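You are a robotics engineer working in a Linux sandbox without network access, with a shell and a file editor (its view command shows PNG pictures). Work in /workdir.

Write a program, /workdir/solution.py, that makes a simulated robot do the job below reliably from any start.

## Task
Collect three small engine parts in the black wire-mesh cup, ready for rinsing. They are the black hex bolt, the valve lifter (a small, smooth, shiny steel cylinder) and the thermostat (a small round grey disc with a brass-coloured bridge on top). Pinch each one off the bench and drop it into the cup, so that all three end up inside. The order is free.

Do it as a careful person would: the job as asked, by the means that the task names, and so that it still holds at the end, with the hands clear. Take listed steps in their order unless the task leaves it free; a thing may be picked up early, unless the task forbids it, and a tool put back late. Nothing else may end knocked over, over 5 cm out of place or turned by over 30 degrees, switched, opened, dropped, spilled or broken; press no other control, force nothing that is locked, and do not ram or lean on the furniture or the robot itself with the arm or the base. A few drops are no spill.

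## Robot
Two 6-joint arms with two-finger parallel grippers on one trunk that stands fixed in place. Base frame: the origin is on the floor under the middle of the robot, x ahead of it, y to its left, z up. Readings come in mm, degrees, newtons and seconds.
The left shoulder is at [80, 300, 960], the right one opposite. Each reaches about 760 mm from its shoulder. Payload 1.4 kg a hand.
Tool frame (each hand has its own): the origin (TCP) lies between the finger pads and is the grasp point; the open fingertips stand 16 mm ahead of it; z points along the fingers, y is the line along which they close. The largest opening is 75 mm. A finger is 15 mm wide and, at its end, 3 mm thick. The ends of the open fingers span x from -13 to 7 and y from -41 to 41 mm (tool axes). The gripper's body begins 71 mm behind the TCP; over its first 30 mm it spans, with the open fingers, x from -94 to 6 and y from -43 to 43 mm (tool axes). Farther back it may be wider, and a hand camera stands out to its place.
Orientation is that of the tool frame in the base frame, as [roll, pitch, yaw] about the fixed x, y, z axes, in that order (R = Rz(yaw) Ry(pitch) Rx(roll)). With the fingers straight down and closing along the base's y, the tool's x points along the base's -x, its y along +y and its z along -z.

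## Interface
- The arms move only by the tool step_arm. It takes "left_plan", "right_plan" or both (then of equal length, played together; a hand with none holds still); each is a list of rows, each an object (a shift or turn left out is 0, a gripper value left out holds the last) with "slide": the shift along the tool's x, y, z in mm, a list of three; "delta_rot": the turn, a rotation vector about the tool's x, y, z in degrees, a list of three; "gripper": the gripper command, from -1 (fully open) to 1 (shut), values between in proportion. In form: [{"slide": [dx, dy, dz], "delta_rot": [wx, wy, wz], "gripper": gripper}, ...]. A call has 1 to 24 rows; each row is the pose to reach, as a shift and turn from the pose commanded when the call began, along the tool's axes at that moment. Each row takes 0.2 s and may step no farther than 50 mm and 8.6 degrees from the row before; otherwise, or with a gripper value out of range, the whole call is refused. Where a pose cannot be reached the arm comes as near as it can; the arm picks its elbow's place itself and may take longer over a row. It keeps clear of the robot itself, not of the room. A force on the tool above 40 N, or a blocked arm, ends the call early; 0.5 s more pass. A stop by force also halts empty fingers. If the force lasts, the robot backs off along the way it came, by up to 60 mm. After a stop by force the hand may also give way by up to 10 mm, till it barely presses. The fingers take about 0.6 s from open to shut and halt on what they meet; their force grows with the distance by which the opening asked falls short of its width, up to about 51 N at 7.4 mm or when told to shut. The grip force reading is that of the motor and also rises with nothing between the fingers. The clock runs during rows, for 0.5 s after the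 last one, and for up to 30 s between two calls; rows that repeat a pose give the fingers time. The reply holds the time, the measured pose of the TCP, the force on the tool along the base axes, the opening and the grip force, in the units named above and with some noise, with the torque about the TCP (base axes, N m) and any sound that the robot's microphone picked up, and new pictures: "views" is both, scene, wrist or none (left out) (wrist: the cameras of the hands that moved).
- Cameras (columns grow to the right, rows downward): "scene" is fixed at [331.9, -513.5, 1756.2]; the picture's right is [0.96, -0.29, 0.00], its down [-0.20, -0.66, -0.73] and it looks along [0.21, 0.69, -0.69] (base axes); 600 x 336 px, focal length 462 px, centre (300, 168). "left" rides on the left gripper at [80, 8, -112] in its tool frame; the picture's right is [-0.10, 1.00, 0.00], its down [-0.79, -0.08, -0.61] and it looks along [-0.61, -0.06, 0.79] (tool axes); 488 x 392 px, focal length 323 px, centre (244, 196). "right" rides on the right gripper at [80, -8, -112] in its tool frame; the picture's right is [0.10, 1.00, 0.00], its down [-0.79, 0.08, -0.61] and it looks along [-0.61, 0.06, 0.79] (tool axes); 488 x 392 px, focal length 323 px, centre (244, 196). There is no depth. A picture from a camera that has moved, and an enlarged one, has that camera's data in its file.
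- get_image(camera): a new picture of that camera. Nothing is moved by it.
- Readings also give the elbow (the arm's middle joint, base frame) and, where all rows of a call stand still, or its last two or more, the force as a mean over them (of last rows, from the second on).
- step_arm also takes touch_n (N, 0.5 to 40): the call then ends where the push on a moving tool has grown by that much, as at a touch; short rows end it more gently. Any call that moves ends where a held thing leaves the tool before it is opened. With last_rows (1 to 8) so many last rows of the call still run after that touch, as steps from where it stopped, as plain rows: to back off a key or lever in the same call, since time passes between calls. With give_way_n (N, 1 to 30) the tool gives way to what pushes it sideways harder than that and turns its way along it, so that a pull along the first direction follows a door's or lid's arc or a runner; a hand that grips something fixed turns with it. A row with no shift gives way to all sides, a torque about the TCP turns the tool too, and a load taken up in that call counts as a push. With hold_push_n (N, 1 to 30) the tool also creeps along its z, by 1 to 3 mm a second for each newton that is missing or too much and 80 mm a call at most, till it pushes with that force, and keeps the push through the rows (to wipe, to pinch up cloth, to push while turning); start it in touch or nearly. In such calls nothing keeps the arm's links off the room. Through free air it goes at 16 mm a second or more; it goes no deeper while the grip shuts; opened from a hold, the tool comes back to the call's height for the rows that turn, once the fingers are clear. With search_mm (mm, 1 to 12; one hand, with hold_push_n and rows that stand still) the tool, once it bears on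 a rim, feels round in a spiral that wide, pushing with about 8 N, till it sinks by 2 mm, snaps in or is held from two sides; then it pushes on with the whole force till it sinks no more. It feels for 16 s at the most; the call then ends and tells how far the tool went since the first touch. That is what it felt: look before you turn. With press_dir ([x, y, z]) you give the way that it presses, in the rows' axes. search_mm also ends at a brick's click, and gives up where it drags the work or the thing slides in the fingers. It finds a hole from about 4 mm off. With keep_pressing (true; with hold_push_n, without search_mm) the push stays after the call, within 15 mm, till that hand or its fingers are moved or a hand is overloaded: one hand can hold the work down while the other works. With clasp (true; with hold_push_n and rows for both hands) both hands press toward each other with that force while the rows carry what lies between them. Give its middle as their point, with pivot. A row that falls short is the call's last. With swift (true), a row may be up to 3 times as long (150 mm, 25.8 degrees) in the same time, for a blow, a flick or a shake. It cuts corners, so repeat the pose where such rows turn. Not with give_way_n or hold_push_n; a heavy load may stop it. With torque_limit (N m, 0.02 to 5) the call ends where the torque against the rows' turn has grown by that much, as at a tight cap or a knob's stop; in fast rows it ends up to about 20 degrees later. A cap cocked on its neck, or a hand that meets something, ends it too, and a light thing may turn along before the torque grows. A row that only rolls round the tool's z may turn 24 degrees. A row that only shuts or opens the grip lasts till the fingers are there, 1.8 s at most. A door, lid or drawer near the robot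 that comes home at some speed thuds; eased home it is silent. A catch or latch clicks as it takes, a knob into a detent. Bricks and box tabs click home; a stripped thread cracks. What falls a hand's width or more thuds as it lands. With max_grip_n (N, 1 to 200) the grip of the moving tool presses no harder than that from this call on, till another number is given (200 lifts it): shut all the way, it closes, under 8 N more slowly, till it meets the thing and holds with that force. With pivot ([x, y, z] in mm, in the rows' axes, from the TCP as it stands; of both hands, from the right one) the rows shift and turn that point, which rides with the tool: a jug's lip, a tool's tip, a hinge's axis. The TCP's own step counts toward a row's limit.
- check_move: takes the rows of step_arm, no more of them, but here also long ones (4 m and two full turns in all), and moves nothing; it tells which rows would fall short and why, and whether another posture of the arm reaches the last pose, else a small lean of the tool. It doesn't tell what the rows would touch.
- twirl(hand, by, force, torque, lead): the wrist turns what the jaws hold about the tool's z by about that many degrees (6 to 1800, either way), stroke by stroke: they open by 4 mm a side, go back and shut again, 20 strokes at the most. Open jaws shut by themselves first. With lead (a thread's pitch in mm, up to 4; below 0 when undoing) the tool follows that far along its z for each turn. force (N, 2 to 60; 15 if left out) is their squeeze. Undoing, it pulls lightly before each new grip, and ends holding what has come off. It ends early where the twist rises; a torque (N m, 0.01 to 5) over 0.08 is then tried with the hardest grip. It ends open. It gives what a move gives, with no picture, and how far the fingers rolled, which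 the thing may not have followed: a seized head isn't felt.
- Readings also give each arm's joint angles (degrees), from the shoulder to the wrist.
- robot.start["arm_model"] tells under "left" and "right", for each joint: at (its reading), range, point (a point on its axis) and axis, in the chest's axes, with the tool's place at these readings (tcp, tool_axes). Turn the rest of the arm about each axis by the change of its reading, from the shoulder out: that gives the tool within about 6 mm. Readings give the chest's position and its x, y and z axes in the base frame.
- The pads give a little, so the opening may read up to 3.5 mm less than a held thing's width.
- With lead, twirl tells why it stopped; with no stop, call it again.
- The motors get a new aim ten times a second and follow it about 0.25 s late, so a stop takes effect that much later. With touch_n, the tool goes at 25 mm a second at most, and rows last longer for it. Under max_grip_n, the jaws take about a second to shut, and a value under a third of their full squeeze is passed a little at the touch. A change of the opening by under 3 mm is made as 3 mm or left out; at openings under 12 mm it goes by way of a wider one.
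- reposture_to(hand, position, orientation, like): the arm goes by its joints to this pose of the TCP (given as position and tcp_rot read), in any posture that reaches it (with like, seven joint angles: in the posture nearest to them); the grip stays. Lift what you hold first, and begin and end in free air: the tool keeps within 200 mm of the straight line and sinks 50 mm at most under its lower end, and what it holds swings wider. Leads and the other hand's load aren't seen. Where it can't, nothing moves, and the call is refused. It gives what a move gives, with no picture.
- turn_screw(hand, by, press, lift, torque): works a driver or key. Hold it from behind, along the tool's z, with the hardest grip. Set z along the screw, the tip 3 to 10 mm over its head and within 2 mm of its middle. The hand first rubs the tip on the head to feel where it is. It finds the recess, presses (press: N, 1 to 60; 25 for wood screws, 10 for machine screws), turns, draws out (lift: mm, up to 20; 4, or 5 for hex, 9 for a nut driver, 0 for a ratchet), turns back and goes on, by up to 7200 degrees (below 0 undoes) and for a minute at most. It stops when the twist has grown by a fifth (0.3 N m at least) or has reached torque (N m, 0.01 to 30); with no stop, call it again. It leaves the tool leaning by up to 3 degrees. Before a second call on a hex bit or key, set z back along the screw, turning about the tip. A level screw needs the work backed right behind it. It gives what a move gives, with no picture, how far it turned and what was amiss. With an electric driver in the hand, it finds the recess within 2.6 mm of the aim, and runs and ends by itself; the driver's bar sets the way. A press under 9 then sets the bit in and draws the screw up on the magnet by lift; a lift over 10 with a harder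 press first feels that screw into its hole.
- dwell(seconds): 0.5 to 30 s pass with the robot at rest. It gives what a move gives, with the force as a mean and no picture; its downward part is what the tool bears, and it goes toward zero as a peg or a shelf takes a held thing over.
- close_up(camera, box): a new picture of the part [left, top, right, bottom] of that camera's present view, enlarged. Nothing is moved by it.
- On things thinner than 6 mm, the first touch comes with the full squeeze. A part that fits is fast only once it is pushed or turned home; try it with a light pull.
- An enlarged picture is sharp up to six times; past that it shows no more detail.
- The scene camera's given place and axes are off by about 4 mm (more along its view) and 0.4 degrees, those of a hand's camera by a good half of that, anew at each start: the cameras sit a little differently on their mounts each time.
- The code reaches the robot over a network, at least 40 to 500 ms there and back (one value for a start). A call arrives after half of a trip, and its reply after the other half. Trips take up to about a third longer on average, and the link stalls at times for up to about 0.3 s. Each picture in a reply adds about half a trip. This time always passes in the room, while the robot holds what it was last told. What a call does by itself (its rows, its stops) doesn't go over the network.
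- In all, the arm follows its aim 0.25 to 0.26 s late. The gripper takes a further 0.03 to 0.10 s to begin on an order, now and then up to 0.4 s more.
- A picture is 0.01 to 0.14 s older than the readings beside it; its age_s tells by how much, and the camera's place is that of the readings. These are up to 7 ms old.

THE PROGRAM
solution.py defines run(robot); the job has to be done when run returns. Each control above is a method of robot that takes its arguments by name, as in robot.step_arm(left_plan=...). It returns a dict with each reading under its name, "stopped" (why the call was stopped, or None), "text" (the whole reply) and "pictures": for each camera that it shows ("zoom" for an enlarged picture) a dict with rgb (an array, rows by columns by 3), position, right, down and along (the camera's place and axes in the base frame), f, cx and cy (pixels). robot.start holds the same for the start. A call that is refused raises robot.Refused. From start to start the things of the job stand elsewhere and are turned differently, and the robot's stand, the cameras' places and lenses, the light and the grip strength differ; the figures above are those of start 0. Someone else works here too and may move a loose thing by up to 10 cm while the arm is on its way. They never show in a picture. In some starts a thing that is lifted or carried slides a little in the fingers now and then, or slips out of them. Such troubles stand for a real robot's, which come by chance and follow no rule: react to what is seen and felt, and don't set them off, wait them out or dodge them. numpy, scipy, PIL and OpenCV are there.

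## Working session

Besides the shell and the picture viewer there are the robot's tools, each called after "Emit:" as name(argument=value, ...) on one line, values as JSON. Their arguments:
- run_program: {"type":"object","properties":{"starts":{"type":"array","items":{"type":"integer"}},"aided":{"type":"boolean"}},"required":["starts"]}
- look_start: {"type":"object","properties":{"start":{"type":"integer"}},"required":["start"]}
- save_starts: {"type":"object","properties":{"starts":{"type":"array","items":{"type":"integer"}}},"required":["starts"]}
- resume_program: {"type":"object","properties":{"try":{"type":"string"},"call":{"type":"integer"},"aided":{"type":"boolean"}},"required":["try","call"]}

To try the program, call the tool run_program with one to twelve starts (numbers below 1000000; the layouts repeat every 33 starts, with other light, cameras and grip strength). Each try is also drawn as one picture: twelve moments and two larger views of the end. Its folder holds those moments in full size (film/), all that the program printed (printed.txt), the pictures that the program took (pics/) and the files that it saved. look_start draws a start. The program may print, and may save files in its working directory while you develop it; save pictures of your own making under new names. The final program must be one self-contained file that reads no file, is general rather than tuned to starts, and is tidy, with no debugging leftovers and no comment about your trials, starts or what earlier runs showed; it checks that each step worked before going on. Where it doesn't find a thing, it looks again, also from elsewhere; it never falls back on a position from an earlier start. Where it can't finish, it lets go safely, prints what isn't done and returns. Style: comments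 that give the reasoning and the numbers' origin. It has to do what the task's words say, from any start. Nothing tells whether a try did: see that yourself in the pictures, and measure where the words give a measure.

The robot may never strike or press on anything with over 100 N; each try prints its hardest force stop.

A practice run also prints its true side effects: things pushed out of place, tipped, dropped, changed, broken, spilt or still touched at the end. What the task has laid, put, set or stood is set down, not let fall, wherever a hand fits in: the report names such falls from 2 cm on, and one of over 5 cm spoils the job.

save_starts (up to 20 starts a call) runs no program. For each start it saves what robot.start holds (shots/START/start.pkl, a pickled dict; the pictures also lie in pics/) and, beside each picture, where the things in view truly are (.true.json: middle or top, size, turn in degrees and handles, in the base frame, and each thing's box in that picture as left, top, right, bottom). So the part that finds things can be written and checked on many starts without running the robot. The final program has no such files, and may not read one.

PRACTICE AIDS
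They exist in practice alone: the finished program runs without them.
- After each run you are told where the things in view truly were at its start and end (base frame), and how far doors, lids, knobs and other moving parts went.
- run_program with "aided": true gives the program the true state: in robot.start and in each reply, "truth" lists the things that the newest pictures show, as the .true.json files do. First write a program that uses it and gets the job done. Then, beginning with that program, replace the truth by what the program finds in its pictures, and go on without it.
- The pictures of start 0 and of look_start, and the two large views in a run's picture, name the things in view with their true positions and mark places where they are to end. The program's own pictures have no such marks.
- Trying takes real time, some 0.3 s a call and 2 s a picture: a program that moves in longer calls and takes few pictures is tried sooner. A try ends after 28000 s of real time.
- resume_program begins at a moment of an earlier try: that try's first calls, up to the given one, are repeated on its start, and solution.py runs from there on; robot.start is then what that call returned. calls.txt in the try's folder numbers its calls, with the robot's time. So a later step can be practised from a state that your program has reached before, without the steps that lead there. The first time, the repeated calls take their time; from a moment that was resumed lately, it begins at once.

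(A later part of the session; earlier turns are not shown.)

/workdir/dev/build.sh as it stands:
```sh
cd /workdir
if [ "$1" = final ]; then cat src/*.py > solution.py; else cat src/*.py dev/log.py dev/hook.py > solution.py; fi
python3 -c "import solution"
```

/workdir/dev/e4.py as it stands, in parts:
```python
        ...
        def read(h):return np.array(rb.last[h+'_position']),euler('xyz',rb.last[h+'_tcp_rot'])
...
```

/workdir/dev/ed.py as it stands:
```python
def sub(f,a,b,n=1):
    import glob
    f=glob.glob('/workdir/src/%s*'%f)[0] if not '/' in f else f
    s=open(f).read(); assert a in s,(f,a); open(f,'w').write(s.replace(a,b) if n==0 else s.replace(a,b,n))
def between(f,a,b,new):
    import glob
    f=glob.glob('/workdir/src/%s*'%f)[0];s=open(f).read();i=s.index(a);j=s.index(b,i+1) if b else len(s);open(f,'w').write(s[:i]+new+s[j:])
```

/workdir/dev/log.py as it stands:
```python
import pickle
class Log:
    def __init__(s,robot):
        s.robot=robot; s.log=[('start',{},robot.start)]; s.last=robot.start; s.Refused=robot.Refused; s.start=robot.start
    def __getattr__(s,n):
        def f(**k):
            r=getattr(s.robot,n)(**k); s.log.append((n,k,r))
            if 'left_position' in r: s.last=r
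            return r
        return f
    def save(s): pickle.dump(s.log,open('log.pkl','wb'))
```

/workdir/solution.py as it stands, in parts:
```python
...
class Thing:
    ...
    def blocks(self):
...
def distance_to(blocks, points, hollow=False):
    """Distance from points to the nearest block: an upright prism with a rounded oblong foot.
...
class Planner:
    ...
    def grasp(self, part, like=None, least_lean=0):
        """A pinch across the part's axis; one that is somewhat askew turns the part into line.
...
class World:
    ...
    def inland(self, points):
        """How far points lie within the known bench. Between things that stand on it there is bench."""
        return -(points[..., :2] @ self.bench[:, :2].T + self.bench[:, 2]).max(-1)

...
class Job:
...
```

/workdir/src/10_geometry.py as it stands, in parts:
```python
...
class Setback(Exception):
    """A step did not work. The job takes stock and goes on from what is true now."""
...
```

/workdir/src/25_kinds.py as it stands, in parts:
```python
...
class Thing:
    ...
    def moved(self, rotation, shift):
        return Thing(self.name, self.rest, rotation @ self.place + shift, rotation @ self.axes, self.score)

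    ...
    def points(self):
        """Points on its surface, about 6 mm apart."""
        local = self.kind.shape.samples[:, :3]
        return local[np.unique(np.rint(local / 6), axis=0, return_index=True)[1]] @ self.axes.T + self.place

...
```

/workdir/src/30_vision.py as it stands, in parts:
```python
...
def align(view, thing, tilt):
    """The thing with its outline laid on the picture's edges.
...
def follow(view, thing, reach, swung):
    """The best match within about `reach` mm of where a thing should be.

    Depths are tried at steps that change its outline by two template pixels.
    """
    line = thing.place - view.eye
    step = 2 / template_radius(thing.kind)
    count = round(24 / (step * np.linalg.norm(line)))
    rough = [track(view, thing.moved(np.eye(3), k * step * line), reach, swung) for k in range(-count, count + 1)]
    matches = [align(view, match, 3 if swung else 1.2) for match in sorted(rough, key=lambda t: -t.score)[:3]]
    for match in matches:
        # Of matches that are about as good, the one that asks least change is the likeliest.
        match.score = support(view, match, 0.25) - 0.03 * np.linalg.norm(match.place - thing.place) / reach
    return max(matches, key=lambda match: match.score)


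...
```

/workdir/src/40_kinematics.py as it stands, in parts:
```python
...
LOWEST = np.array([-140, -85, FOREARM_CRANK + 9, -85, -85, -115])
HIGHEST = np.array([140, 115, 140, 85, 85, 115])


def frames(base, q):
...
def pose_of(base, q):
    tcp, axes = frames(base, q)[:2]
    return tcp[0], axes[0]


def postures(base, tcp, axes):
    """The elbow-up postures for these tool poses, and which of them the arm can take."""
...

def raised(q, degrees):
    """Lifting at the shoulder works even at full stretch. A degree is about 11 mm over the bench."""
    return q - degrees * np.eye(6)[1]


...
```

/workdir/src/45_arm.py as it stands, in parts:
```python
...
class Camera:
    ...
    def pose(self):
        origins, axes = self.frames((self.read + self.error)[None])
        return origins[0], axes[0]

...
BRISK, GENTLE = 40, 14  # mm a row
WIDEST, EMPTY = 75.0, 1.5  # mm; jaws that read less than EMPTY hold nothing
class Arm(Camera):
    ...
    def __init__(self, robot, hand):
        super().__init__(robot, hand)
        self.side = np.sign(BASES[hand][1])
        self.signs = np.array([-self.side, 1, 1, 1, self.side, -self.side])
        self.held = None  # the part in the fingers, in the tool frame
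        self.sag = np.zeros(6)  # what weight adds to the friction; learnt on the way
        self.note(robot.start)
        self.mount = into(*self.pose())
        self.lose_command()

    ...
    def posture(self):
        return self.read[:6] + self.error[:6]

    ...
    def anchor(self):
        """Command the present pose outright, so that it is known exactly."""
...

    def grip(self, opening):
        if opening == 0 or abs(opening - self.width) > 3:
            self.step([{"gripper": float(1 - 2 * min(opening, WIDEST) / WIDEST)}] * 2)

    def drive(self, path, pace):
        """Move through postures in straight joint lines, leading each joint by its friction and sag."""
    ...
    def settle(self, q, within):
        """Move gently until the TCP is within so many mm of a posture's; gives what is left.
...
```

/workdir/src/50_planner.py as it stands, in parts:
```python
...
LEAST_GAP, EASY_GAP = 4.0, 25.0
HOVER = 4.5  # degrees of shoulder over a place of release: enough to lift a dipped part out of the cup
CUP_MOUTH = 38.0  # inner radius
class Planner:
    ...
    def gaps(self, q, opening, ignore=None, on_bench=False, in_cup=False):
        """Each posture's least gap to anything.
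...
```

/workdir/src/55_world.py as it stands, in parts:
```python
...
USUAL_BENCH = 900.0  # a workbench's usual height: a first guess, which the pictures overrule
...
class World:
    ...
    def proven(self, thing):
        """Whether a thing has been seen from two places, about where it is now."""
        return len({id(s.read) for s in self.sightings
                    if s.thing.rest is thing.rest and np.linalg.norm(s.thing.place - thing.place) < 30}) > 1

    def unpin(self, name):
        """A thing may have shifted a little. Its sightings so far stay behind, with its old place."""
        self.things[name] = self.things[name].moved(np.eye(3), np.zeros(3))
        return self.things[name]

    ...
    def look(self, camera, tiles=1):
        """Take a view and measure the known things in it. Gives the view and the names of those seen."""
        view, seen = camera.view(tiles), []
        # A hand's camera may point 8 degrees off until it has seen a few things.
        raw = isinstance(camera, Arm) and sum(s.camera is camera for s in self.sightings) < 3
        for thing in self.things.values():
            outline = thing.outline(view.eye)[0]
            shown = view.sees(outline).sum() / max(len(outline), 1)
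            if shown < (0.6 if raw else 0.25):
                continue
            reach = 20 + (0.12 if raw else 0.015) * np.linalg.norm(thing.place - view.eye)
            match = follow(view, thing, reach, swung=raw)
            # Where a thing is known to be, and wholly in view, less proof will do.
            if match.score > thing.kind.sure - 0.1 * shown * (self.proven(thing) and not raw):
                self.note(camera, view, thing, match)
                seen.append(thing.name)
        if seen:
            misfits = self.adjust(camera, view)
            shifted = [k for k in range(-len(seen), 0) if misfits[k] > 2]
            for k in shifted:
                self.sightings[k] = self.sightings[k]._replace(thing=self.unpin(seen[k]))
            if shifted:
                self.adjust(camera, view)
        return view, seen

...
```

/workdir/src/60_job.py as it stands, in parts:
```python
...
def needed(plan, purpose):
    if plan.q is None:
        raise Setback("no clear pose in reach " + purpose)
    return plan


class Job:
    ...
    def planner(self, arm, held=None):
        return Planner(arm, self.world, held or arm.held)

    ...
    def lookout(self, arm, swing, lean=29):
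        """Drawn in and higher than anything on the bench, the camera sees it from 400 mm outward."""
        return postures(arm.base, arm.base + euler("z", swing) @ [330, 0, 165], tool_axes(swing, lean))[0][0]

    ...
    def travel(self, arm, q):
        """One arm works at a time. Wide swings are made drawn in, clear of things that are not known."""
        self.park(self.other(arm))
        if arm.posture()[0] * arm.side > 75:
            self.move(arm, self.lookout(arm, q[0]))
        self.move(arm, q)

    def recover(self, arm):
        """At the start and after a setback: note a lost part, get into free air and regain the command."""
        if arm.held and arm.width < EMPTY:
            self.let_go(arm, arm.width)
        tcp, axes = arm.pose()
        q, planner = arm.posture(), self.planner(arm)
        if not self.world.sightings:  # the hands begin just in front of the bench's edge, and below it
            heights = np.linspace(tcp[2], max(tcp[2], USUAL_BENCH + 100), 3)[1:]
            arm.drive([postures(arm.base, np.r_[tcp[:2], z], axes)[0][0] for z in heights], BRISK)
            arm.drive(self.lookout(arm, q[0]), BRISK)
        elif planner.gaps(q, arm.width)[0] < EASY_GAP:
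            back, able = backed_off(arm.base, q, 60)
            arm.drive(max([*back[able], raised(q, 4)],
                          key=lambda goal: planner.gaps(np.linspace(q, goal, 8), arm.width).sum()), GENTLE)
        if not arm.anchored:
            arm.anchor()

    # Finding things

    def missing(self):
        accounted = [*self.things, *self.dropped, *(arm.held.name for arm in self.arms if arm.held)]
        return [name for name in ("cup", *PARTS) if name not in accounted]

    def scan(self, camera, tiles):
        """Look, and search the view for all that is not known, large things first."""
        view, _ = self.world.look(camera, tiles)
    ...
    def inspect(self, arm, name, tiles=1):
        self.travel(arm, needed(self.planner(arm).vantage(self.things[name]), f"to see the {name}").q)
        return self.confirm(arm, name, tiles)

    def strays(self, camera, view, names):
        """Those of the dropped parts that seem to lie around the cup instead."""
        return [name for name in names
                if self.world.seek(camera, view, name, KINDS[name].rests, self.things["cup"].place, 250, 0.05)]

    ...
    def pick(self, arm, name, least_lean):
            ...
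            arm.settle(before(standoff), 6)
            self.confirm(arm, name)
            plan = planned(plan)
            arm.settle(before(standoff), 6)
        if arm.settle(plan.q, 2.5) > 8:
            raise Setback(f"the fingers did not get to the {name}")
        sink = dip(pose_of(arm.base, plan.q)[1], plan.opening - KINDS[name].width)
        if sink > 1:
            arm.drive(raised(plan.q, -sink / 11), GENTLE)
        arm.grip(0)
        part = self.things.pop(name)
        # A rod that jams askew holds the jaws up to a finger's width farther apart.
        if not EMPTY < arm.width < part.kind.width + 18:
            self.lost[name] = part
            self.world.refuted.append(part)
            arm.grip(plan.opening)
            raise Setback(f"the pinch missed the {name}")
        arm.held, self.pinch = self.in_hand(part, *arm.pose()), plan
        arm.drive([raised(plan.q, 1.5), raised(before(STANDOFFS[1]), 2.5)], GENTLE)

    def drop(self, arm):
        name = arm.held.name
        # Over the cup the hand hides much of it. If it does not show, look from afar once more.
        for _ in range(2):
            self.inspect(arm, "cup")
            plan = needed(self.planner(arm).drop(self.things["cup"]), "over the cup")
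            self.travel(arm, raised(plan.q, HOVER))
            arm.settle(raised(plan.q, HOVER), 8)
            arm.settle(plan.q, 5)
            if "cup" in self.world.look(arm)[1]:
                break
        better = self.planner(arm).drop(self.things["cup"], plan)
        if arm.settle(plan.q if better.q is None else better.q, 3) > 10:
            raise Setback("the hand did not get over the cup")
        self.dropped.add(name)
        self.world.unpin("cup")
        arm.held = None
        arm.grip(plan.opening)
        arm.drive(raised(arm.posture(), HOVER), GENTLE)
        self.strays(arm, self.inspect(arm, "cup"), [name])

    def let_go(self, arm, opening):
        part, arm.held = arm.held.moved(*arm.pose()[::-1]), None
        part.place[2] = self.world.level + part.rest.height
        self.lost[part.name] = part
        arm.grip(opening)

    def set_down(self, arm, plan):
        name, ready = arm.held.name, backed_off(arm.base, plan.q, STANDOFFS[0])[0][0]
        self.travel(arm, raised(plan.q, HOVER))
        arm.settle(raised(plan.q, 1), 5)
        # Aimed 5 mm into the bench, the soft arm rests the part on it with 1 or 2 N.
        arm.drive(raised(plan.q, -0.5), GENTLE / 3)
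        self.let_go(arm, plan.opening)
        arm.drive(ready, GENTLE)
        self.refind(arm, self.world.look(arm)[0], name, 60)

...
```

View /workdir/dev/a.png

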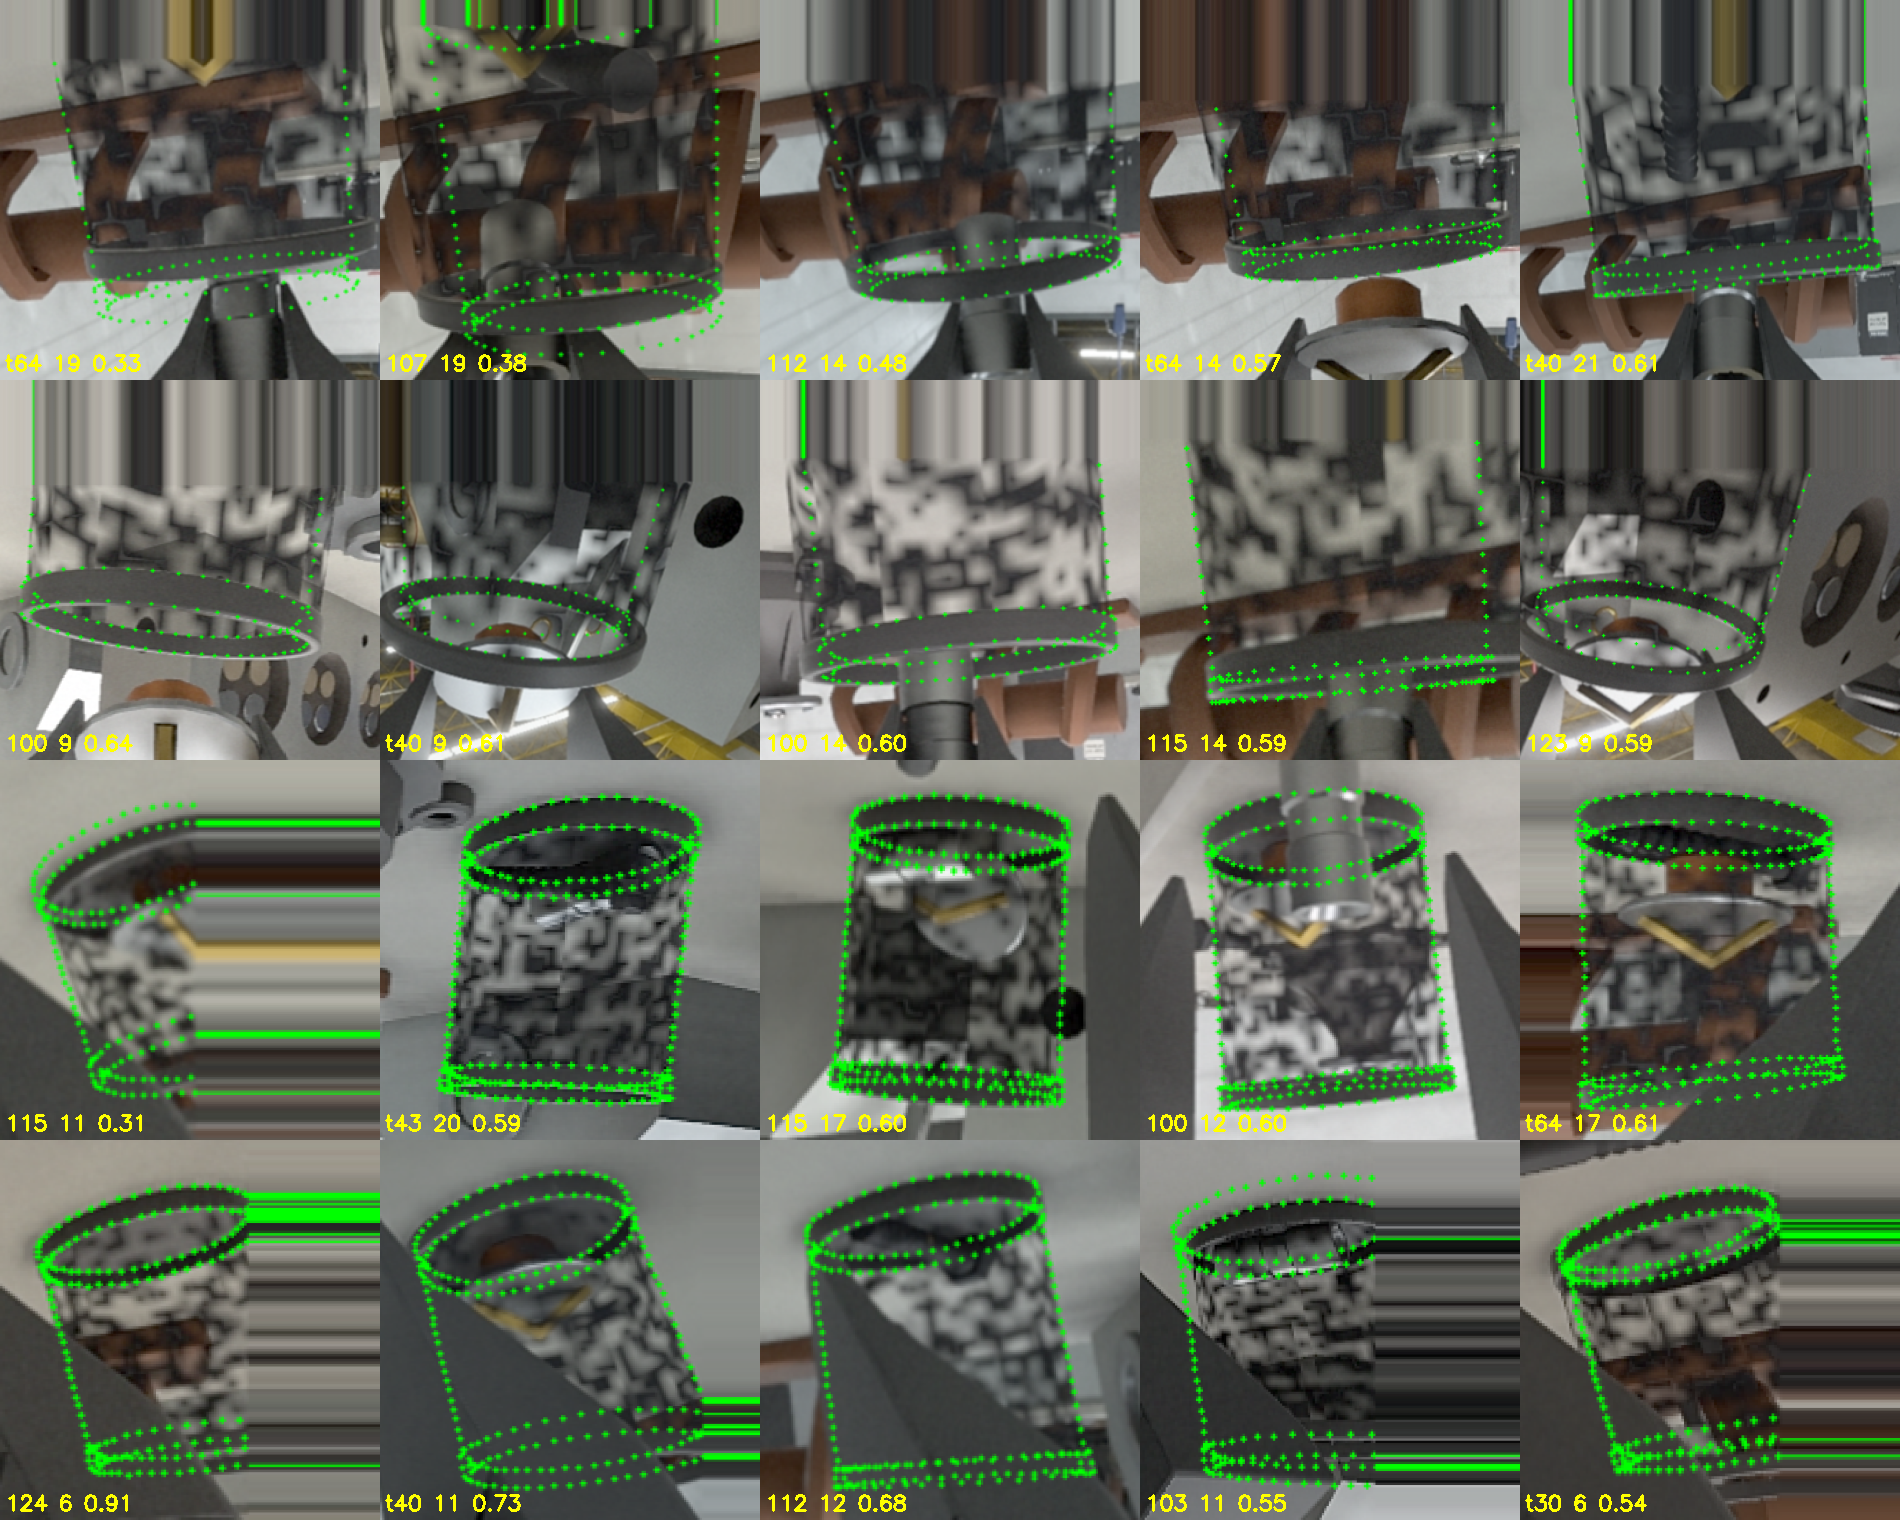

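```bash
cd /workdir && cat > /tmp/e.py <<'E'
exec(open('/workdir/dev/ed.py').read())
sub('30','''    matches = [align(view, match, 3 if swung else 1.2) for match in sorted(rough, key=lambda t: -t.score)[:3]]
''','''    rough.sort(key=lambda match: -match.score)
    matches = [align(view, match, 3 if swung else 1.2) for match in [thing, *rough[:3]]]
''')
sub('55','(0.6 if raw else 0.25)','(0.6 if raw else 0.37)')
sub('55','''            # Where a thing is known to be, and wholly in view, less proof will do.
            if match.score > thing.kind.sure - 0.1 * shown * (self.proven(thing) and not raw):
''','''            # Half an outline is more easily matched by chance. Just where a thing is known to be, less proof will do.
            expected = self.proven(thing) and np.linalg.norm(match.place - thing.place) < 10
            if match.score > thing.kind.sure + 0.5 * (1 - shown) ** 2 - 0.1 * expected:
''')
between('60','    def drop(self','    def let_go','''    def enter(self, arm, insist):
        """Bring the load over the cup and dip it in. Gives the plan, or None if it insists on seeing the cup and can't.

        Play in the shoulder may leave the hand 13 mm aside, so it looks again
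        with the load just over the rim, and once more when it is in.
        """
        plan = needed(self.planner(arm).drop(self.things["cup"]), "over the cup")
        self.travel(arm, raised(plan.q, HOVER))
        lowest = arm.held.moved(*pose_of(arm.base, plan.q)[::-1]).points()[:, 2].min()
        for lift in ((self.things["cup"].points()[:, 2].max() + 5 - lowest) / DEGREE, 0):
            arm.settle(raised(plan.q, max(lift, 0)), 6)
            if "cup" not in self.world.look(arm)[1] and insist:
                return None
            better, insist = self.planner(arm).drop(self.things["cup"], plan), False
            plan = plan if better.q is None else better
            if arm.settle(raised(plan.q, max(lift, 0)), 3) > 10:
                raise Setback("the hand did not get over the cup")
        return plan

    def drop(self, arm):
        name = arm.held.name
        # The rim is hard to make out edge on. If it does not show, make sure from afar that it has not been moved.
        for insist in (True, False):
            self.inspect(arm, "cup")
            plan = self.enter(arm, insist)
            if plan:
                self.dropped.add(name)
                self.world.unpin("cup")
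                arm.held = None
                arm.grip(plan.opening)
            arm.drive(raised(arm.posture(), HOVER), GENTLE)
            if plan:
                break
        self.strays(arm, self.inspect(arm, "cup"), [name])

''')
sub('40','''def raised(q, degrees):
    """Lifting at the shoulder works even at full stretch. A degree is about 11 mm over the bench."""''','''def raised(q, degrees):
    """Lifting at the shoulder works even at full stretch."""''')
sub('40','''HIGHEST = np.array([140, 115, 140, 85, 85, 115])
''','''HIGHEST = np.array([140, 115, 140, 85, 85, 115])
DEGREE = 11.0  # mm by which a degree of the shoulder lifts a hand that is over the bench
''')
sub('60','-sink / 11','-sink / DEGREE')
E
python3 /tmp/e.py; python3 dev/t31.py | head -12
```

```text
near {10: 0.95, 20: 0.89, 30: 0.67, 45: 0.07, 70: 0.0} 60 133
  0.38 107 19 [37.8  7.7 17.3] 0.43
  0.61 t40 21 [ 3.5 -5.8 -1.9] 0.47
  0.64 103 16 [ 2.4 -9.3  0.9] 0.36
  0.68 t64 14 [-1.5 -1.   1. ] 0.47
  0.70 115 14 [-3.9 -0.2  2.2] 0.46
  0.71 100 14 [-0.1  1.2 -0.2] 0.46
  0.75 103 9 [ 5.4 -6.7  4.5] 0.47
  0.79 119 9 [ 1.  -3.9  7.3] 0.47
  0.81 t43 19 [ 1.7  9.  11.5] 0.49
  0.82 t43 26 [ -2.  -13.7   5.2] 0.49
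  0.82 t43 9 [ -3.6 -12.7   6.1] 0.47
```

```bash
cd /workdir && cat > /tmp/e.py <<'E'
exec(open('/workdir/dev/ed.py').read())
between('60','    def enter(self','    def let_go','''    def enter(self, arm, insist):
        """Dip the load into the cup. Gives the plan, or None if it insists on seeing the rim and does not.

        Play in the shoulder can leave the hand a centimetre aside, so it looks
        again with the load just over the rim, and once more when it is in.
        """
        self.inspect(arm, "cup")
        plan = needed(self.planner(arm).drop(self.things["cup"]), "over the cup")
        self.travel(arm, raised(plan.q, HOVER))
        load = arm.held.moved(*pose_of(arm.base, plan.q)[::-1])
        depth = self.things["cup"].points()[:, 2].max() + 5 - load.points()[:, 2].min()
        for lift in (max(depth, 0) / DEGREE, 0):
            arm.settle(raised(plan.q, lift), 6)
            if "cup" not in self.world.look(arm)[1] and insist:
                arm.drive(raised(plan.q, HOVER), GENTLE)
                return None
            better, insist = self.planner(arm).drop(self.things["cup"], plan), False
            plan = plan if better.q is None else better
            if arm.settle(raised(plan.q, lift), 3) > 10:
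                raise Setback("the hand did not get over the cup")
        return plan

    def drop(self, arm):
        # The rim is hard to make out edge on. If it does not show, a second look from afar has to do.
        plan = self.enter(arm, insist=True) or self.enter(arm, insist=False)
        load = arm.held.moved(*arm.pose()[::-1])
        if np.hypot(*(load.place - self.things["cup"].place)[:2]) > CUP_MOUTH - 12:
            raise Setback(f"the {load.name} is not over the cup")
        arm.held = None
        self.dropped.add(load.name)
        self.world.unpin("cup")
        arm.grip(plan.opening)
        arm.drive(raised(arm.posture(), HOVER), GENTLE)
        self.strays(arm, self.inspect(arm, "cup"), [load.name])

''')
between('60','    def recover(self','    # Finding things','''    def recover(self, arm):
        """At the start and after a setback: note a lost part, get into free air and regain the command."""
        if arm.held and arm.width < EMPTY:
            self.let_go(arm)
        if not arm.held:
            arm.grip(arm.spread)
        q = arm.posture()
        if not self.world.sightings:  # the hands begin just in front of the bench's edge, and below it
            tcp, axes = arm.pose()
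            heights = np.linspace(tcp[2], max(tcp[2], USUAL_BENCH + 100), 3)[1:]
            arm.drive([postures(arm.base, np.r_[tcp[:2], z], axes)[0][0] for z in heights], BRISK)
            arm.drive(self.lookout(arm, q[0]), BRISK)
        elif arm.posture()[0] * arm.side < 75 and (self.lost or self.planner(arm).gaps(q, arm.width)[0] < EASY_GAP):
            arm.drive(raised(q, HOVER), GENTLE)
        if not arm.anchored:
            arm.anchor()

''')
sub('60','''        elif arm.posture()[0] * arm.side < 75 and (self.lost or self.planner(arm).gaps(q, arm.width)[0] < EASY_GAP):
''','''        elif self.planner(arm).gaps(q, arm.width)[0] < 2 * EASY_GAP:  # nothing overhangs, so up is always free
''')
sub('60','''    def let_go(self, arm, opening):
''','''    def let_go(self, arm):
        """The load is to be sought on the bench under the hand."""
''')
sub('60','''        self.lost[part.name] = part
        arm.grip(opening)
''','''        self.lost[part.name] = part
''')
sub('60','''        self.let_go(arm, plan.opening)
''','''        self.let_go(arm)
        arm.grip(plan.opening)
''')
sub('60','''            self.world.refuted.append(part)
            arm.grip(plan.opening)
''','''            self.world.refuted.append(part)
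''')
sub('45','''    def grip(self, opening):
''','''    def grip(self, opening):
        self.spread = opening or self.spread
''')
sub('45','''        self.sag = np.zeros(6)  #''','''        self.spread = WIDEST  # how far the fingers were last opened
        self.sag = np.zeros(6)  #''')
E
python3 /tmp/e.py; sh dev/build.sh
```

```text
(no output)
```

Emit:
run_program(starts=[125,127,128,201,202,203])

```text
start 125: the program ran to its end; ended at 175 s after 117 calls; force stops 0; side effects: none; picture: runs/014_start125/film.png
truly, at the start (base frame, mm): hex bolt middle [511.0, -64.0, 901.0], turned 72.0 degrees; pen pot middle [710.0, 85.0, 940.0], turned -177.0 degrees; gummed valve lifter middle [546.0, 52.0, 915.0], turned 18.0 degrees; thermostat middle [526.0, -231.0, 901.0], turned -43.0 degrees; ball bearing middle [492.0, 427.0, 899.0], turned -85.0 degrees; timing gear middle [515.0, 221.0, 903.0], turned -87.0 degrees; rocker arm middle [688.0, -403.0, 901.0], turned 7.0 degrees; water pump middle [690.0, -158.0, 937.0], turned -84.0 degrees; oil filter middle [465.0, 639.0, 941.0], turned -80.0 degrees; twin-cam head middle [682.0, 449.0, 986.0], turned -86.0 degrees
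truly, at the end (base frame, mm): hex bolt middle [688.0, 71.0, 929.0], turned -137.0 degrees; pen pot middle [712.0, 89.0, 940.0], turned 180.0 degrees; gummed valve lifter middle [700.0, 86.0, 924.0], turned 75.0 degrees; thermostat middle [721.0, 95.0, 912.0], turned 32.0 degrees; oil filter middle [465.0, 639.0, 941.0], turned -80.0 degrees
Done: the three parts were dropped into the cup, and none lies around it.

start 127: the program ran to its end; ended at 183 s after 121 calls; force stops 0; side effects: none; picture: runs/014_start127/film.png
truly, at the start (base frame, mm): hex bolt middle [486.0, 146.0, 908.0], turned 41.0 degrees; pen pot middle [763.0, 169.0, 947.0], turned 35.0 degrees; gummed valve lifter middle [569.0, 201.0, 922.0], turned -148.0 degrees; thermostat middle [571.0, -4.0, 909.0], turned 144.0 degrees; timing gear middle [510.0, 343.0, 910.0], turned -88.0 degrees; ball bearing middle [490.0, 549.0, 907.0], turned -86.0 degrees; water pump middle [728.0, -83.0, 945.0], turned -85.0 degrees
truly, at the end (base frame, mm): hex bolt middle [795.0, 170.0, 936.0], turned -155.0 degrees; pen pot middle [772.0, 168.0, 947.0], turned 35.0 degrees; gummed valve lifter middle [772.0, 151.0, 933.0], turned 91.0 degrees; thermostat middle [763.0, 172.0, 914.0], turned 164.0 degrees; oil filter middle [466.0, 761.0, 948.0], turned -81.0 degrees; ball bearing middle [490.0, 549.0, 907.0], turned -86.0 degrees
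Done: the three parts were dropped into the cup, and none lies around it.

start 128: the program ran to its end; ended at 225 s after 115 calls; force stops 0; side effects: none; picture: runs/014_start128/film.png
truly, at the start (base frame, mm): hex bolt middle [520.0, 47.0, 911.0], turned 166.0 degrees; pen pot middle [811.0, 148.0, 950.0], turned 22.0 degrees; gummed valve lifter middle [505.0, 192.0, 925.0], turned 87.0 degrees; thermostat middle [521.0, -73.0, 912.0], turned -79.0 degrees; timing gear middle [521.0, 321.0, 913.0], turned -89.0 degrees; water pump middle [732.0, -129.0, 948.0], turned -86.0 degrees; twin-cam head middle [695.0, 544.0, 996.0], turned -88.0 degrees
truly, at the end (base frame, mm): hex bolt middle [823.0, 150.0, 914.0], turned 132.0 degrees; pen pot middle [825.0, 152.0, 950.0], turned 20.0 degrees; gummed valve lifter middle [833.0, 167.0, 942.0], turned 67.0 degrees; thermostat middle [818.0, 155.0, 930.0], turned 135.0 degrees; oil filter middle [485.0, 741.0, 951.0], turned -82.0 degrees
Done: the three parts were dropped into the cup, and none lies around it.

start 201: the program ran to its end; ended at 188 s after 114 calls; force stops 0; side effects: none; picture: runs/014_start201/film.png
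truly, at the start (base frame, mm): hex bolt middle [577.0, 25.0, 911.0], turned -147.0 degrees; pen pot middle [730.0, 227.0, 950.0], turned -111.0 degrees; gummed valve lifter middle [493.0, 194.0, 925.0], turned -25.0 degrees; thermostat middle [617.0, -73.0, 911.0], turned 174.0 degrees; timing gear middle [509.0, 343.0, 913.0], turned -88.0 degrees; ball bearing middle [489.0, 549.0, 909.0], turned -86.0 degrees
truly, at the end (base frame, mm): hex bolt middle [741.0, 231.0, 932.0], turned 129.0 degrees; pen pot middle [733.0, 225.0, 950.0], turned -114.0 degrees; gummed valve lifter middle [738.0, 241.0, 915.0], turned 77.0 degrees; thermostat middle [727.0, 218.0, 922.0], turned -133.0 degrees; oil filter middle [465.0, 762.0, 951.0], turned -81.0 degrees; ball bearing middle [489.0, 549.0, 909.0], turned -86.0 degrees
Done: the three parts were dropped into the cup, and none lies around it.

start 202: the program ran to its end; ended at 216 s after 133 calls; force stops 0; side effects: none; picture: runs/014_start202/film.png
truly, at the start (base frame, mm): hex bolt middle [600.0, 35.0, 909.0], turned 87.0 degrees; pen pot middle [713.0, 114.0, 949.0], turned 102.0 degrees; gummed valve lifter middle [573.0, 221.0, 924.0], turned 55.0 degrees; thermostat middle [619.0, -152.0, 910.0], turned -85.0 degrees; timing gear middle [537.0, 328.0, 912.0], turned -88.0 degrees; ball bearing middle [516.0, 534.0, 908.0], turned -86.0 degrees; twin-cam head middle [706.0, 554.0, 995.0], turned -87.0 degrees; water pump middle [755.0, -89.0, 946.0], turned -85.0 degrees
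truly, at the end (base frame, mm): hex bolt middle [708.0, 115.0, 935.0], turned -177.0 degrees; pen pot middle [708.0, 119.0, 949.0], turned 102.0 degrees; gummed valve lifter middle [709.0, 103.0, 914.0], turned -92.0 degrees; thermostat middle [709.0, 129.0, 921.0], turned -53.0 degrees; oil filter middle [491.0, 746.0, 950.0], turned -81.0 degrees; ball bearing middle [516.0, 534.0, 908.0], turned -86.0 degrees
Done: the three parts were dropped into the cup, and none lies around it.

start 203: the program ran to its end; ended at 224 s after 116 calls; force stops 0; side effects: none; picture: runs/014_start203/film.png
truly, at the start (base frame, mm): hex bolt middle [561.0, 121.0, 917.0], turned -94.0 degrees; pen pot middle [683.0, 126.0, 956.0], turned -25.0 degrees; gummed valve lifter middle [517.0, 84.0, 931.0], turned 57.0 degrees; thermostat middle [494.0, -163.0, 918.0], turned 58.0 degrees; timing gear middle [546.0, 277.0, 919.0], turned -95.0 degrees; ball bearing middle [552.0, 484.0, 916.0], turned -93.0 degrees; rocker arm middle [626.0, -366.0, 918.0], turned -1.0 degrees; water pump middle [663.0, -123.0, 954.0], turned -92.0 degrees; twin-cam head middle [742.0, 480.0, 1002.0], turned -94.0 degrees
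truly, at the end (base frame, mm): hex bolt middle [694.0, 132.0, 949.0], turned 0.0 degrees; pen pot middle [693.0, 127.0, 956.0], turned -30.0 degrees; gummed valve lifter middle [697.0, 111.0, 922.0], turned -76.0 degrees; thermostat middle [686.0, 143.0, 929.0], turned -2.0 degrees
Done: the three parts were dropped into the cup, and none lies around it.
```

Emit:
run_program(starts=[4711,31337,123456,555001,777778,999001])

```text
start 4711: the program ran to its end; ended at 212 s after 117 calls; force stops 0; side effects: none; picture: runs/015_start4711/film.png
truly, at the start (base frame, mm): hex bolt middle [498.0, 114.0, 905.0], turned -125.0 degrees; pen pot middle [812.0, 233.0, 944.0], turned -89.0 degrees; gummed valve lifter middle [510.0, 247.0, 919.0], turned -4.0 degrees; thermostat middle [589.0, 105.0, 905.0], turned 86.0 degrees; timing gear middle [524.0, 389.0, 907.0], turned -88.0 degrees; twin-cam head middle [696.0, 613.0, 990.0], turned -88.0 degrees
truly, at the end (base frame, mm): hex bolt middle [810.0, 243.0, 934.0], turned 178.0 degrees; pen pot middle [811.0, 237.0, 944.0], turned -92.0 degrees; gummed valve lifter middle [806.0, 220.0, 939.0], turned -113.0 degrees; thermostat middle [816.0, 229.0, 909.0], turned 148.0 degrees
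Done: the three parts were dropped into the cup, and none lies around it.

start 31337: the program ran to its end; ended at 235 s after 114 calls; force stops 0; side effects: none; picture: runs/015_start31337/film.png
truly, at the start (base frame, mm): hex bolt middle [522.0, -106.0, 916.0], turned 109.0 degrees; pen pot middle [609.0, 62.0, 955.0], turned 87.0 degrees; gummed valve lifter middle [512.0, 94.0, 930.0], turned -105.0 degrees; thermostat middle [526.0, -335.0, 916.0], turned 40.0 degrees; timing gear middle [585.0, 220.0, 918.0], turned -101.0 degrees; ball bearing middle [612.0, 426.0, 915.0], turned -99.0 degrees; oil filter middle [635.0, 638.0, 956.0], turned -94.0 degrees; twin-cam head middle [801.0, 402.0, 1001.0], turned -100.0 degrees; water pump middle [705.0, -227.0, 952.0], turned -98.0 degrees
truly, at the end (base frame, mm): hex bolt middle [603.0, 80.0, 943.0], turned -163.0 degrees; pen pot middle [608.0, 72.0, 955.0], turned 92.0 degrees; gummed valve lifter middle [605.0, 89.0, 920.0], turned -76.0 degrees; thermostat middle [615.0, 55.0, 927.0], turned 41.0 degrees
Done: the three parts were dropped into the cup, and none lies around it.

start 123456: the program ran to its end; ended at 169 s after 116 calls; force stops 0; side effects: none; picture: runs/015_start123456/film.png
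truly, at the start (base frame, mm): hex bolt middle [577.0, 25.0, 904.0], turned -147.0 degrees; pen pot middle [730.0, 227.0, 944.0], turned -111.0 degrees; gummed valve lifter middle [493.0, 194.0, 919.0], turned -25.0 degrees; thermostat middle [617.0, -73.0, 905.0], turned 174.0 degrees; timing gear middle [509.0, 343.0, 907.0], turned -88.0 degrees; ball bearing middle [489.0, 549.0, 903.0], turned -86.0 degrees
truly, at the end (base frame, mm): hex bolt middle [748.0, 220.0, 908.0], turned -178.0 degrees; pen pot middle [749.0, 223.0, 944.0], turned -115.0 degrees; gummed valve lifter middle [746.0, 239.0, 909.0], turned 100.0 degrees; thermostat middle [749.0, 215.0, 922.0], turned -162.0 degrees; oil filter middle [465.0, 762.0, 945.0], turned -81.0 degrees; ball bearing middle [489.0, 549.0, 903.0], turned -86.0 degrees
Done: the three parts were dropped into the cup, and none lies around it.

start 555001: the program ran to its end; ended at 192 s after 117 calls; force stops 0; side effects: none; picture: runs/015_start555001/film.png
truly, at the start (base frame, mm): hex bolt middle [549.0, 127.0, 914.0], turned -77.0 degrees; pen pot middle [694.0, 69.0, 953.0], turned -26.0 degrees; gummed valve lifter middle [524.0, 205.0, 928.0], turned -168.0 degrees; thermostat middle [546.0, -193.0, 915.0], turned -177.0 degrees; timing gear middle [570.0, 275.0, 916.0], turned -96.0 degrees; rocker arm middle [640.0, -370.0, 915.0], turned -3.0 degrees; water pump middle [682.0, -128.0, 951.0], turned -93.0 degrees
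truly, at the end (base frame, mm): hex bolt middle [693.0, 63.0, 933.0], turned -15.0 degrees; pen pot middle [693.0, 68.0, 953.0], turned -25.0 degrees; gummed valve lifter middle [683.0, 67.0, 950.0], turned -4.0 degrees; thermostat middle [699.0, 75.0, 919.0], turned 165.0 degrees
Done: the three parts were dropped into the cup, and none lies around it.

start 777778: the program ran to its end; ended at 198 s after 119 calls; force stops 0; side effects: none; picture: runs/015_start777778/film.png
truly, at the start (base frame, mm): hex bolt middle [594.0, -35.0, 914.0], turned -39.0 degrees; pen pot middle [556.0, 115.0, 953.0], turned 43.0 degrees; gummed valve lifter middle [521.0, 194.0, 928.0], turned 80.0 degrees; thermostat middle [581.0, -190.0, 914.0], turned 18.0 degrees; timing gear middle [571.0, 274.0, 916.0], turned -89.0 degrees; water pump middle [726.0, -112.0, 950.0], turned -86.0 degrees; twin-cam head middle [746.0, 495.0, 999.0], turned -89.0 degrees; oil filter middle [538.0, 694.0, 954.0], turned -83.0 degrees
truly, at the end (base frame, mm): hex bolt middle [571.0, 129.0, 949.0], turned -26.0 degrees; pen pot middle [571.0, 127.0, 953.0], turned 42.0 degrees; gummed valve lifter middle [580.0, 141.0, 941.0], turned 114.0 degrees; thermostat middle [565.0, 120.0, 919.0], turned 59.0 degrees
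Done: the three parts were dropped into the cup, and none lies around it.

start 999001: the program ran to its end; ended at 171 s after 118 calls; force stops 0; side effects: none; picture: runs/015_start999001/film.png
truly, at the start (base frame, mm): hex bolt middle [498.0, 114.0, 904.0], turned -125.0 degrees; pen pot middle [812.0, 233.0, 943.0], turned -89.0 degrees; gummed valve lifter middle [510.0, 247.0, 918.0], turned -4.0 degrees; thermostat middle [589.0, 105.0, 904.0], turned 86.0 degrees; timing gear middle [524.0, 389.0, 906.0], turned -88.0 degrees; twin-cam head middle [696.0, 613.0, 989.0], turned -88.0 degrees
truly, at the end (base frame, mm): hex bolt middle [823.0, 232.0, 927.0], turned 168.0 degrees; pen pot middle [823.0, 230.0, 943.0], turned -85.0 degrees; gummed valve lifter middle [814.0, 233.0, 941.0], turned 108.0 degrees; thermostat middle [823.0, 221.0, 908.0], turned 150.0 degrees
Done: the three parts were dropped into the cup, and none lies around it.
```

```bash
cd /workdir && cat > dev/fault.py <<'E'

# ---- fault injection (development only)
_run2 = run
def run(robot):
    import zlib
    rng = np.random.default_rng(zlib.crc32(np.array(robot.start['pictures']['scene']['position']).tobytes()))
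    todo = {n: rng.choice(FAULTS[n]) for n in FAULTS}; cupat = [rng.integers(3)]
    def slip(arm):
        print('FAULT slip', arm.held.name, arm.pose()[0].round()); todo[arm.held.name] = ''
        k = arm.name + '_plan'
        arm.robot.step_arm(**{k: [{'gripper': float(max(-1, 1 - 2 * (arm.width + 14) / 75))}] * 2}); arm.robot.step_arm(**{k: [{'gripper': 1.0}] * 2})
    def shift(job, name, lo=35, hi=100):
        w = job.world; old = w.things[name]; todo[name] = ''
        for _ in range(200):
            a = rng.uniform(0, 6.3); d = rng.uniform(lo, hi) * np.array([np.cos(a), np.sin(a), 0]); t = old.moved(np.eye(3), d); w.things[name] = t
            room = distance_to([b for o in w.things.values() if o.name != name for b in o.blocks()], t.points()).min()
            if room > 15 and w.inland(t.place) > -15 and ok(job, t): break
        print('FAULT shift', name, d.round())
    cur = {}
    def ok(job, t):
        p = job.planner(cur['arm']); return (p.drop(t) if t.name == 'cup' else p.grasp(t)).q is not None
    pick, inspect, enter, confirm = Job.pick, Job.inspect, Job.enter, Job.confirm
    def f_pick(job, arm, name, *a):
        cur.update(arm=arm, n=0)
        if todo.get(name) == 'move': shift(job, name)
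        pick(job, arm, name, *a)
        if todo.get(name) == 'low': slip(arm)
    def f_confirm(job, arm, name, *a):
        v = confirm(job, arm, name, *a); cur['n'] = cur.get('n', 9) + 1
        return v
    def f_inspect(job, arm, name, *a):
        v = inspect(job, arm, name, *a)
        if arm.held and todo.get(arm.held.name) == 'high': slip(arm)
        elif arm.held and cupat[0] < 0 and todo.get('cup') == 'late': shift(job, 'cup')
        return v
    def f_enter(job, arm, **k):
        cupat[0] -= 1
        if cupat[0] < 0 and todo.get('cup') == 'move': shift(job, 'cup')
        return enter(job, arm, **k)
    Job.pick, Job.inspect, Job.enter, Job.confirm = f_pick, f_inspect, f_enter, f_confirm
    _run2(robot)
E
sh dev/build.sh; cat dev/fault.py >> solution.py; echo "FAULTS={'bolt':['move'],'lifter':['move'],'thermostat':['move'],'cup':['move','late']}" >> solution.py
```

```text
(no output)
```

Emit:
run_program(starts=[301,302,304,306,309,311], aided=true)

```text
start 301: the program ran to its end; ended at 248 s after 136 calls; force stops 0; side effects: none; picture: runs/016_start301/film.png
truly, at the start (base frame, mm): hex bolt middle [600.0, 35.0, 915.0], turned 87.0 degrees; pen pot middle [713.0, 114.0, 954.0], turned 102.0 degrees; gummed valve lifter middle [573.0, 221.0, 929.0], turned 55.0 degrees; thermostat middle [619.0, -152.0, 915.0], turned -85.0 degrees; timing gear middle [537.0, 328.0, 917.0], turned -88.0 degrees; rocker arm middle [751.0, -334.0, 915.0], turned 6.0 degrees; twin-cam head middle [706.0, 554.0, 1000.0], turned -87.0 degrees; water pump middle [755.0, -89.0, 951.0], turned -85.0 degrees
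truly, at the end (base frame, mm): hex bolt middle [719.0, 117.0, 929.0], turned 59.0 degrees; pen pot middle [720.0, 113.0, 954.0], turned 102.0 degrees; gummed valve lifter middle [719.0, 97.0, 920.0], turned -95.0 degrees; thermostat middle [670.0, 160.0, 923.0], turned -85.0 degrees
FAULT shift lifter [ -6. -80.   0.]
Setback: the lifter is not where it was
FAULT shift thermostat [35. 16.  0.]
Setback: the thermostat is not where it was
FAULT shift cup [-54.  13.   0.]
Setback: the cup is not where it was
FAULT shift bolt [-41. -48.   0.]
Setback: the bolt is not where it was
Done: the three parts were dropped into the cup, and none lies around it.

start 302: the program ran to its end; ended at 229 s after 145 calls; force stops 0; side effects: none; picture: runs/016_start302/film.png
truly, at the start (base frame, mm): hex bolt middle [561.0, 121.0, 917.0], turned -94.0 degrees; pen pot middle [683.0, 126.0, 956.0], turned -25.0 degrees; gummed valve lifter middle [517.0, 84.0, 931.0], turned 57.0 degrees; thermostat middle [494.0, -163.0, 917.0], turned 58.0 degrees; timing gear middle [546.0, 277.0, 919.0], turned -95.0 degrees; rocker arm middle [626.0, -366.0, 917.0], turned -1.0 degrees; water pump middle [663.0, -123.0, 953.0], turned -92.0 degrees; twin-cam head middle [742.0, 480.0, 1002.0], turned -94.0 degrees; oil filter middle [554.0, 698.0, 957.0], turned -88.0 degrees
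truly, at the end (base frame, mm): hex bolt middle [697.0, 141.0, 946.0], turned -16.0 degrees; pen pot middle [693.0, 132.0, 956.0], turned -21.0 degrees; gummed valve lifter middle [704.0, 144.0, 922.0], turned -130.0 degrees; thermostat middle [688.0, 114.0, 928.0], turned -45.0 degrees
FAULT shift thermostat [43. 67.  0.]
Setback: the thermostat is not where it was
FAULT shift cup [-49.  56.   0.]
Setback: the cup is not where it was
FAULT shift lifter [  9. -73.   0.]
Setback: the lifter is not where it was
FAULT shift bolt [ 50. -59.   0.]
Setback: the bolt is not where it was
Done: the three parts were dropped into the cup, and none lies around it.

start 304: the program ran to its end; ended at 233 s after 126 calls; force stops 0; side effects: none; picture: runs/016_start304/film.png
truly, at the start (base frame, mm): hex bolt middle [549.0, 127.0, 909.0], turned -77.0 degrees; pen pot middle [694.0, 69.0, 948.0], turned -26.0 degrees; gummed valve lifter middle [524.0, 205.0, 923.0], turned -168.0 degrees; thermostat middle [546.0, -193.0, 910.0], turned -177.0 degrees; timing gear middle [570.0, 275.0, 911.0], turned -96.0 degrees; ball bearing middle [581.0, 482.0, 908.0], turned -95.0 degrees; water pump middle [682.0, -128.0, 946.0], turned -93.0 degrees; twin-cam head middle [771.0, 472.0, 994.0], turned -96.0 degrees; oil filter middle [589.0, 695.0, 949.0], turned -90.0 degrees
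truly, at the end (base frame, mm): hex bolt middle [719.0, 47.0, 955.0], turned -67.0 degrees; pen pot middle [708.0, 75.0, 948.0], turned -32.0 degrees; gummed valve lifter middle [711.0, 70.0, 934.0], turned 117.0 degrees; thermostat middle [704.0, 84.0, 916.0], turned -152.0 degrees
FAULT shift thermostat [30. 21.  0.]
FAULT shift cup [51. 22.  0.]
FAULT shift bolt [40. -3.  0.]
Setback: the bolt is not where it was
FAULT shift lifter [ 41. -58.   0.]
Setback: the lifter is not where it was
Done: the three parts were dropped into the cup, and none lies around it.

start 306: the program ran to its end; ended at 282 s after 161 calls; force stops 0; side effects: none; picture: runs/016_start306/film.png
truly, at the start (base frame, mm): hex bolt middle [639.0, 19.0, 901.0], turned 145.0 degrees; pen pot middle [718.0, 158.0, 941.0], turned -44.0 degrees; gummed valve lifter middle [544.0, 79.0, 916.0], turned 109.0 degrees; thermostat middle [621.0, -198.0, 902.0], turned 123.0 degrees; timing gear middle [565.0, 266.0, 904.0], turned -92.0 degrees; twin-cam head middle [752.0, 477.0, 987.0], turned -92.0 degrees; oil filter middle [555.0, 687.0, 942.0], turned -86.0 degrees; water pump middle [786.0, -126.0, 938.0], turned -90.0 degrees
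truly, at the end (base frame, mm): hex bolt middle [760.0, 160.0, 915.0], turned 135.0 degrees; pen pot middle [760.0, 161.0, 941.0], turned -50.0 degrees; gummed valve lifter middle [758.0, 144.0, 906.0], turned -97.0 degrees; thermostat middle [752.0, 166.0, 934.0], turned -176.0 degrees
FAULT shift lifter [48. 13.  0.]
Setback: the lifter is not where it was
FAULT shift bolt [-22. -34.   0.]
Setback: the bolt is not where it was
FAULT shift thermostat [-15.  83.   0.]
Setback: the thermostat is not where it was
FAULT shift cup [ 77. -23.   0.]
Setback: the cup is not where it was
Done: the three parts were dropped into the cup, and none lies around it.

start 309: the program ran to its end; ended at 259 s after 129 calls; force stops 0; side effects: none; picture: runs/016_start309/film.png
truly, at the start (base frame, mm): hex bolt middle [529.0, 51.0, 919.0], turned -99.0 degrees; pen pot middle [677.0, 94.0, 958.0], turned 165.0 degrees; gummed valve lifter middle [498.0, 138.0, 933.0], turned -166.0 degrees; thermostat middle [524.0, -56.0, 919.0], turned 132.0 degrees; timing gear middle [571.0, 254.0, 921.0], turned -99.0 degrees; ball bearing middle [594.0, 460.0, 917.0], turned -98.0 degrees; rocker arm middle [653.0, -356.0, 919.0], turned -6.0 degrees; twin-cam head middle [783.0, 440.0, 1004.0], turned -99.0 degrees; oil filter middle [613.0, 673.0, 959.0], turned -93.0 degrees
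truly, at the end (base frame, mm): hex bolt middle [688.0, 92.0, 953.0], turned -150.0 degrees; pen pot middle [697.0, 88.0, 958.0], turned 167.0 degrees; gummed valve lifter middle [684.0, 79.0, 923.0], turned 37.0 degrees; thermostat middle [708.0, 104.0, 930.0], turned 141.0 degrees
FAULT shift thermostat [59. 76.  0.]
Setback: the thermostat is not where it was
FAULT shift cup [ 92. -24.   0.]
Setback: the cup is not where it was
FAULT shift lifter [63. -8.  0.]
Setback: the lifter is not where it was
FAULT shift bolt [ 25. -41.   0.]
Setback: the bolt is not where it was
Done: the three parts were dropped into the cup, and none lies around it.

start 311: the program ran to its end; ended at 226 s after 133 calls; force stops 0; side effects: none; picture: runs/016_start311/film.png
truly, at the start (base frame, mm): hex bolt middle [518.0, -63.0, 904.0], turned -80.0 degrees; pen pot middle [742.0, -15.0, 943.0], turned -29.0 degrees; gummed valve lifter middle [615.0, 168.0, 918.0], turned -42.0 degrees; thermostat middle [526.0, -255.0, 905.0], turned 100.0 degrees; timing gear middle [578.0, 242.0, 906.0], turned -96.0 degrees; ball bearing middle [589.0, 450.0, 903.0], turned -94.0 degrees; rocker arm middle [693.0, -435.0, 905.0], turned -2.0 degrees; water pump middle [733.0, -192.0, 941.0], turned -93.0 degrees; twin-cam head middle [779.0, 441.0, 989.0], turned -96.0 degrees
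truly, at the end (base frame, mm): hex bolt middle [750.0, 1.0, 923.0], turned -151.0 degrees; pen pot middle [758.0, -9.0, 943.0], turned -31.0 degrees; gummed valve lifter middle [748.0, -11.0, 939.0], turned -133.0 degrees; thermostat middle [759.0, -16.0, 915.0], turned 149.0 degrees
FAULT shift thermostat [-15.  73.   0.]
Setback: the thermostat is not where it was
FAULT shift bolt [54. 26.  0.]
Setback: the bolt is not where it was
FAULT shift lifter [ -1. -72.   0.]
Setback: the lifter is not where it was
FAULT shift cup [-26.  32.   0.]
Done: the three parts were dropped into the cup, and none lies around it.
```

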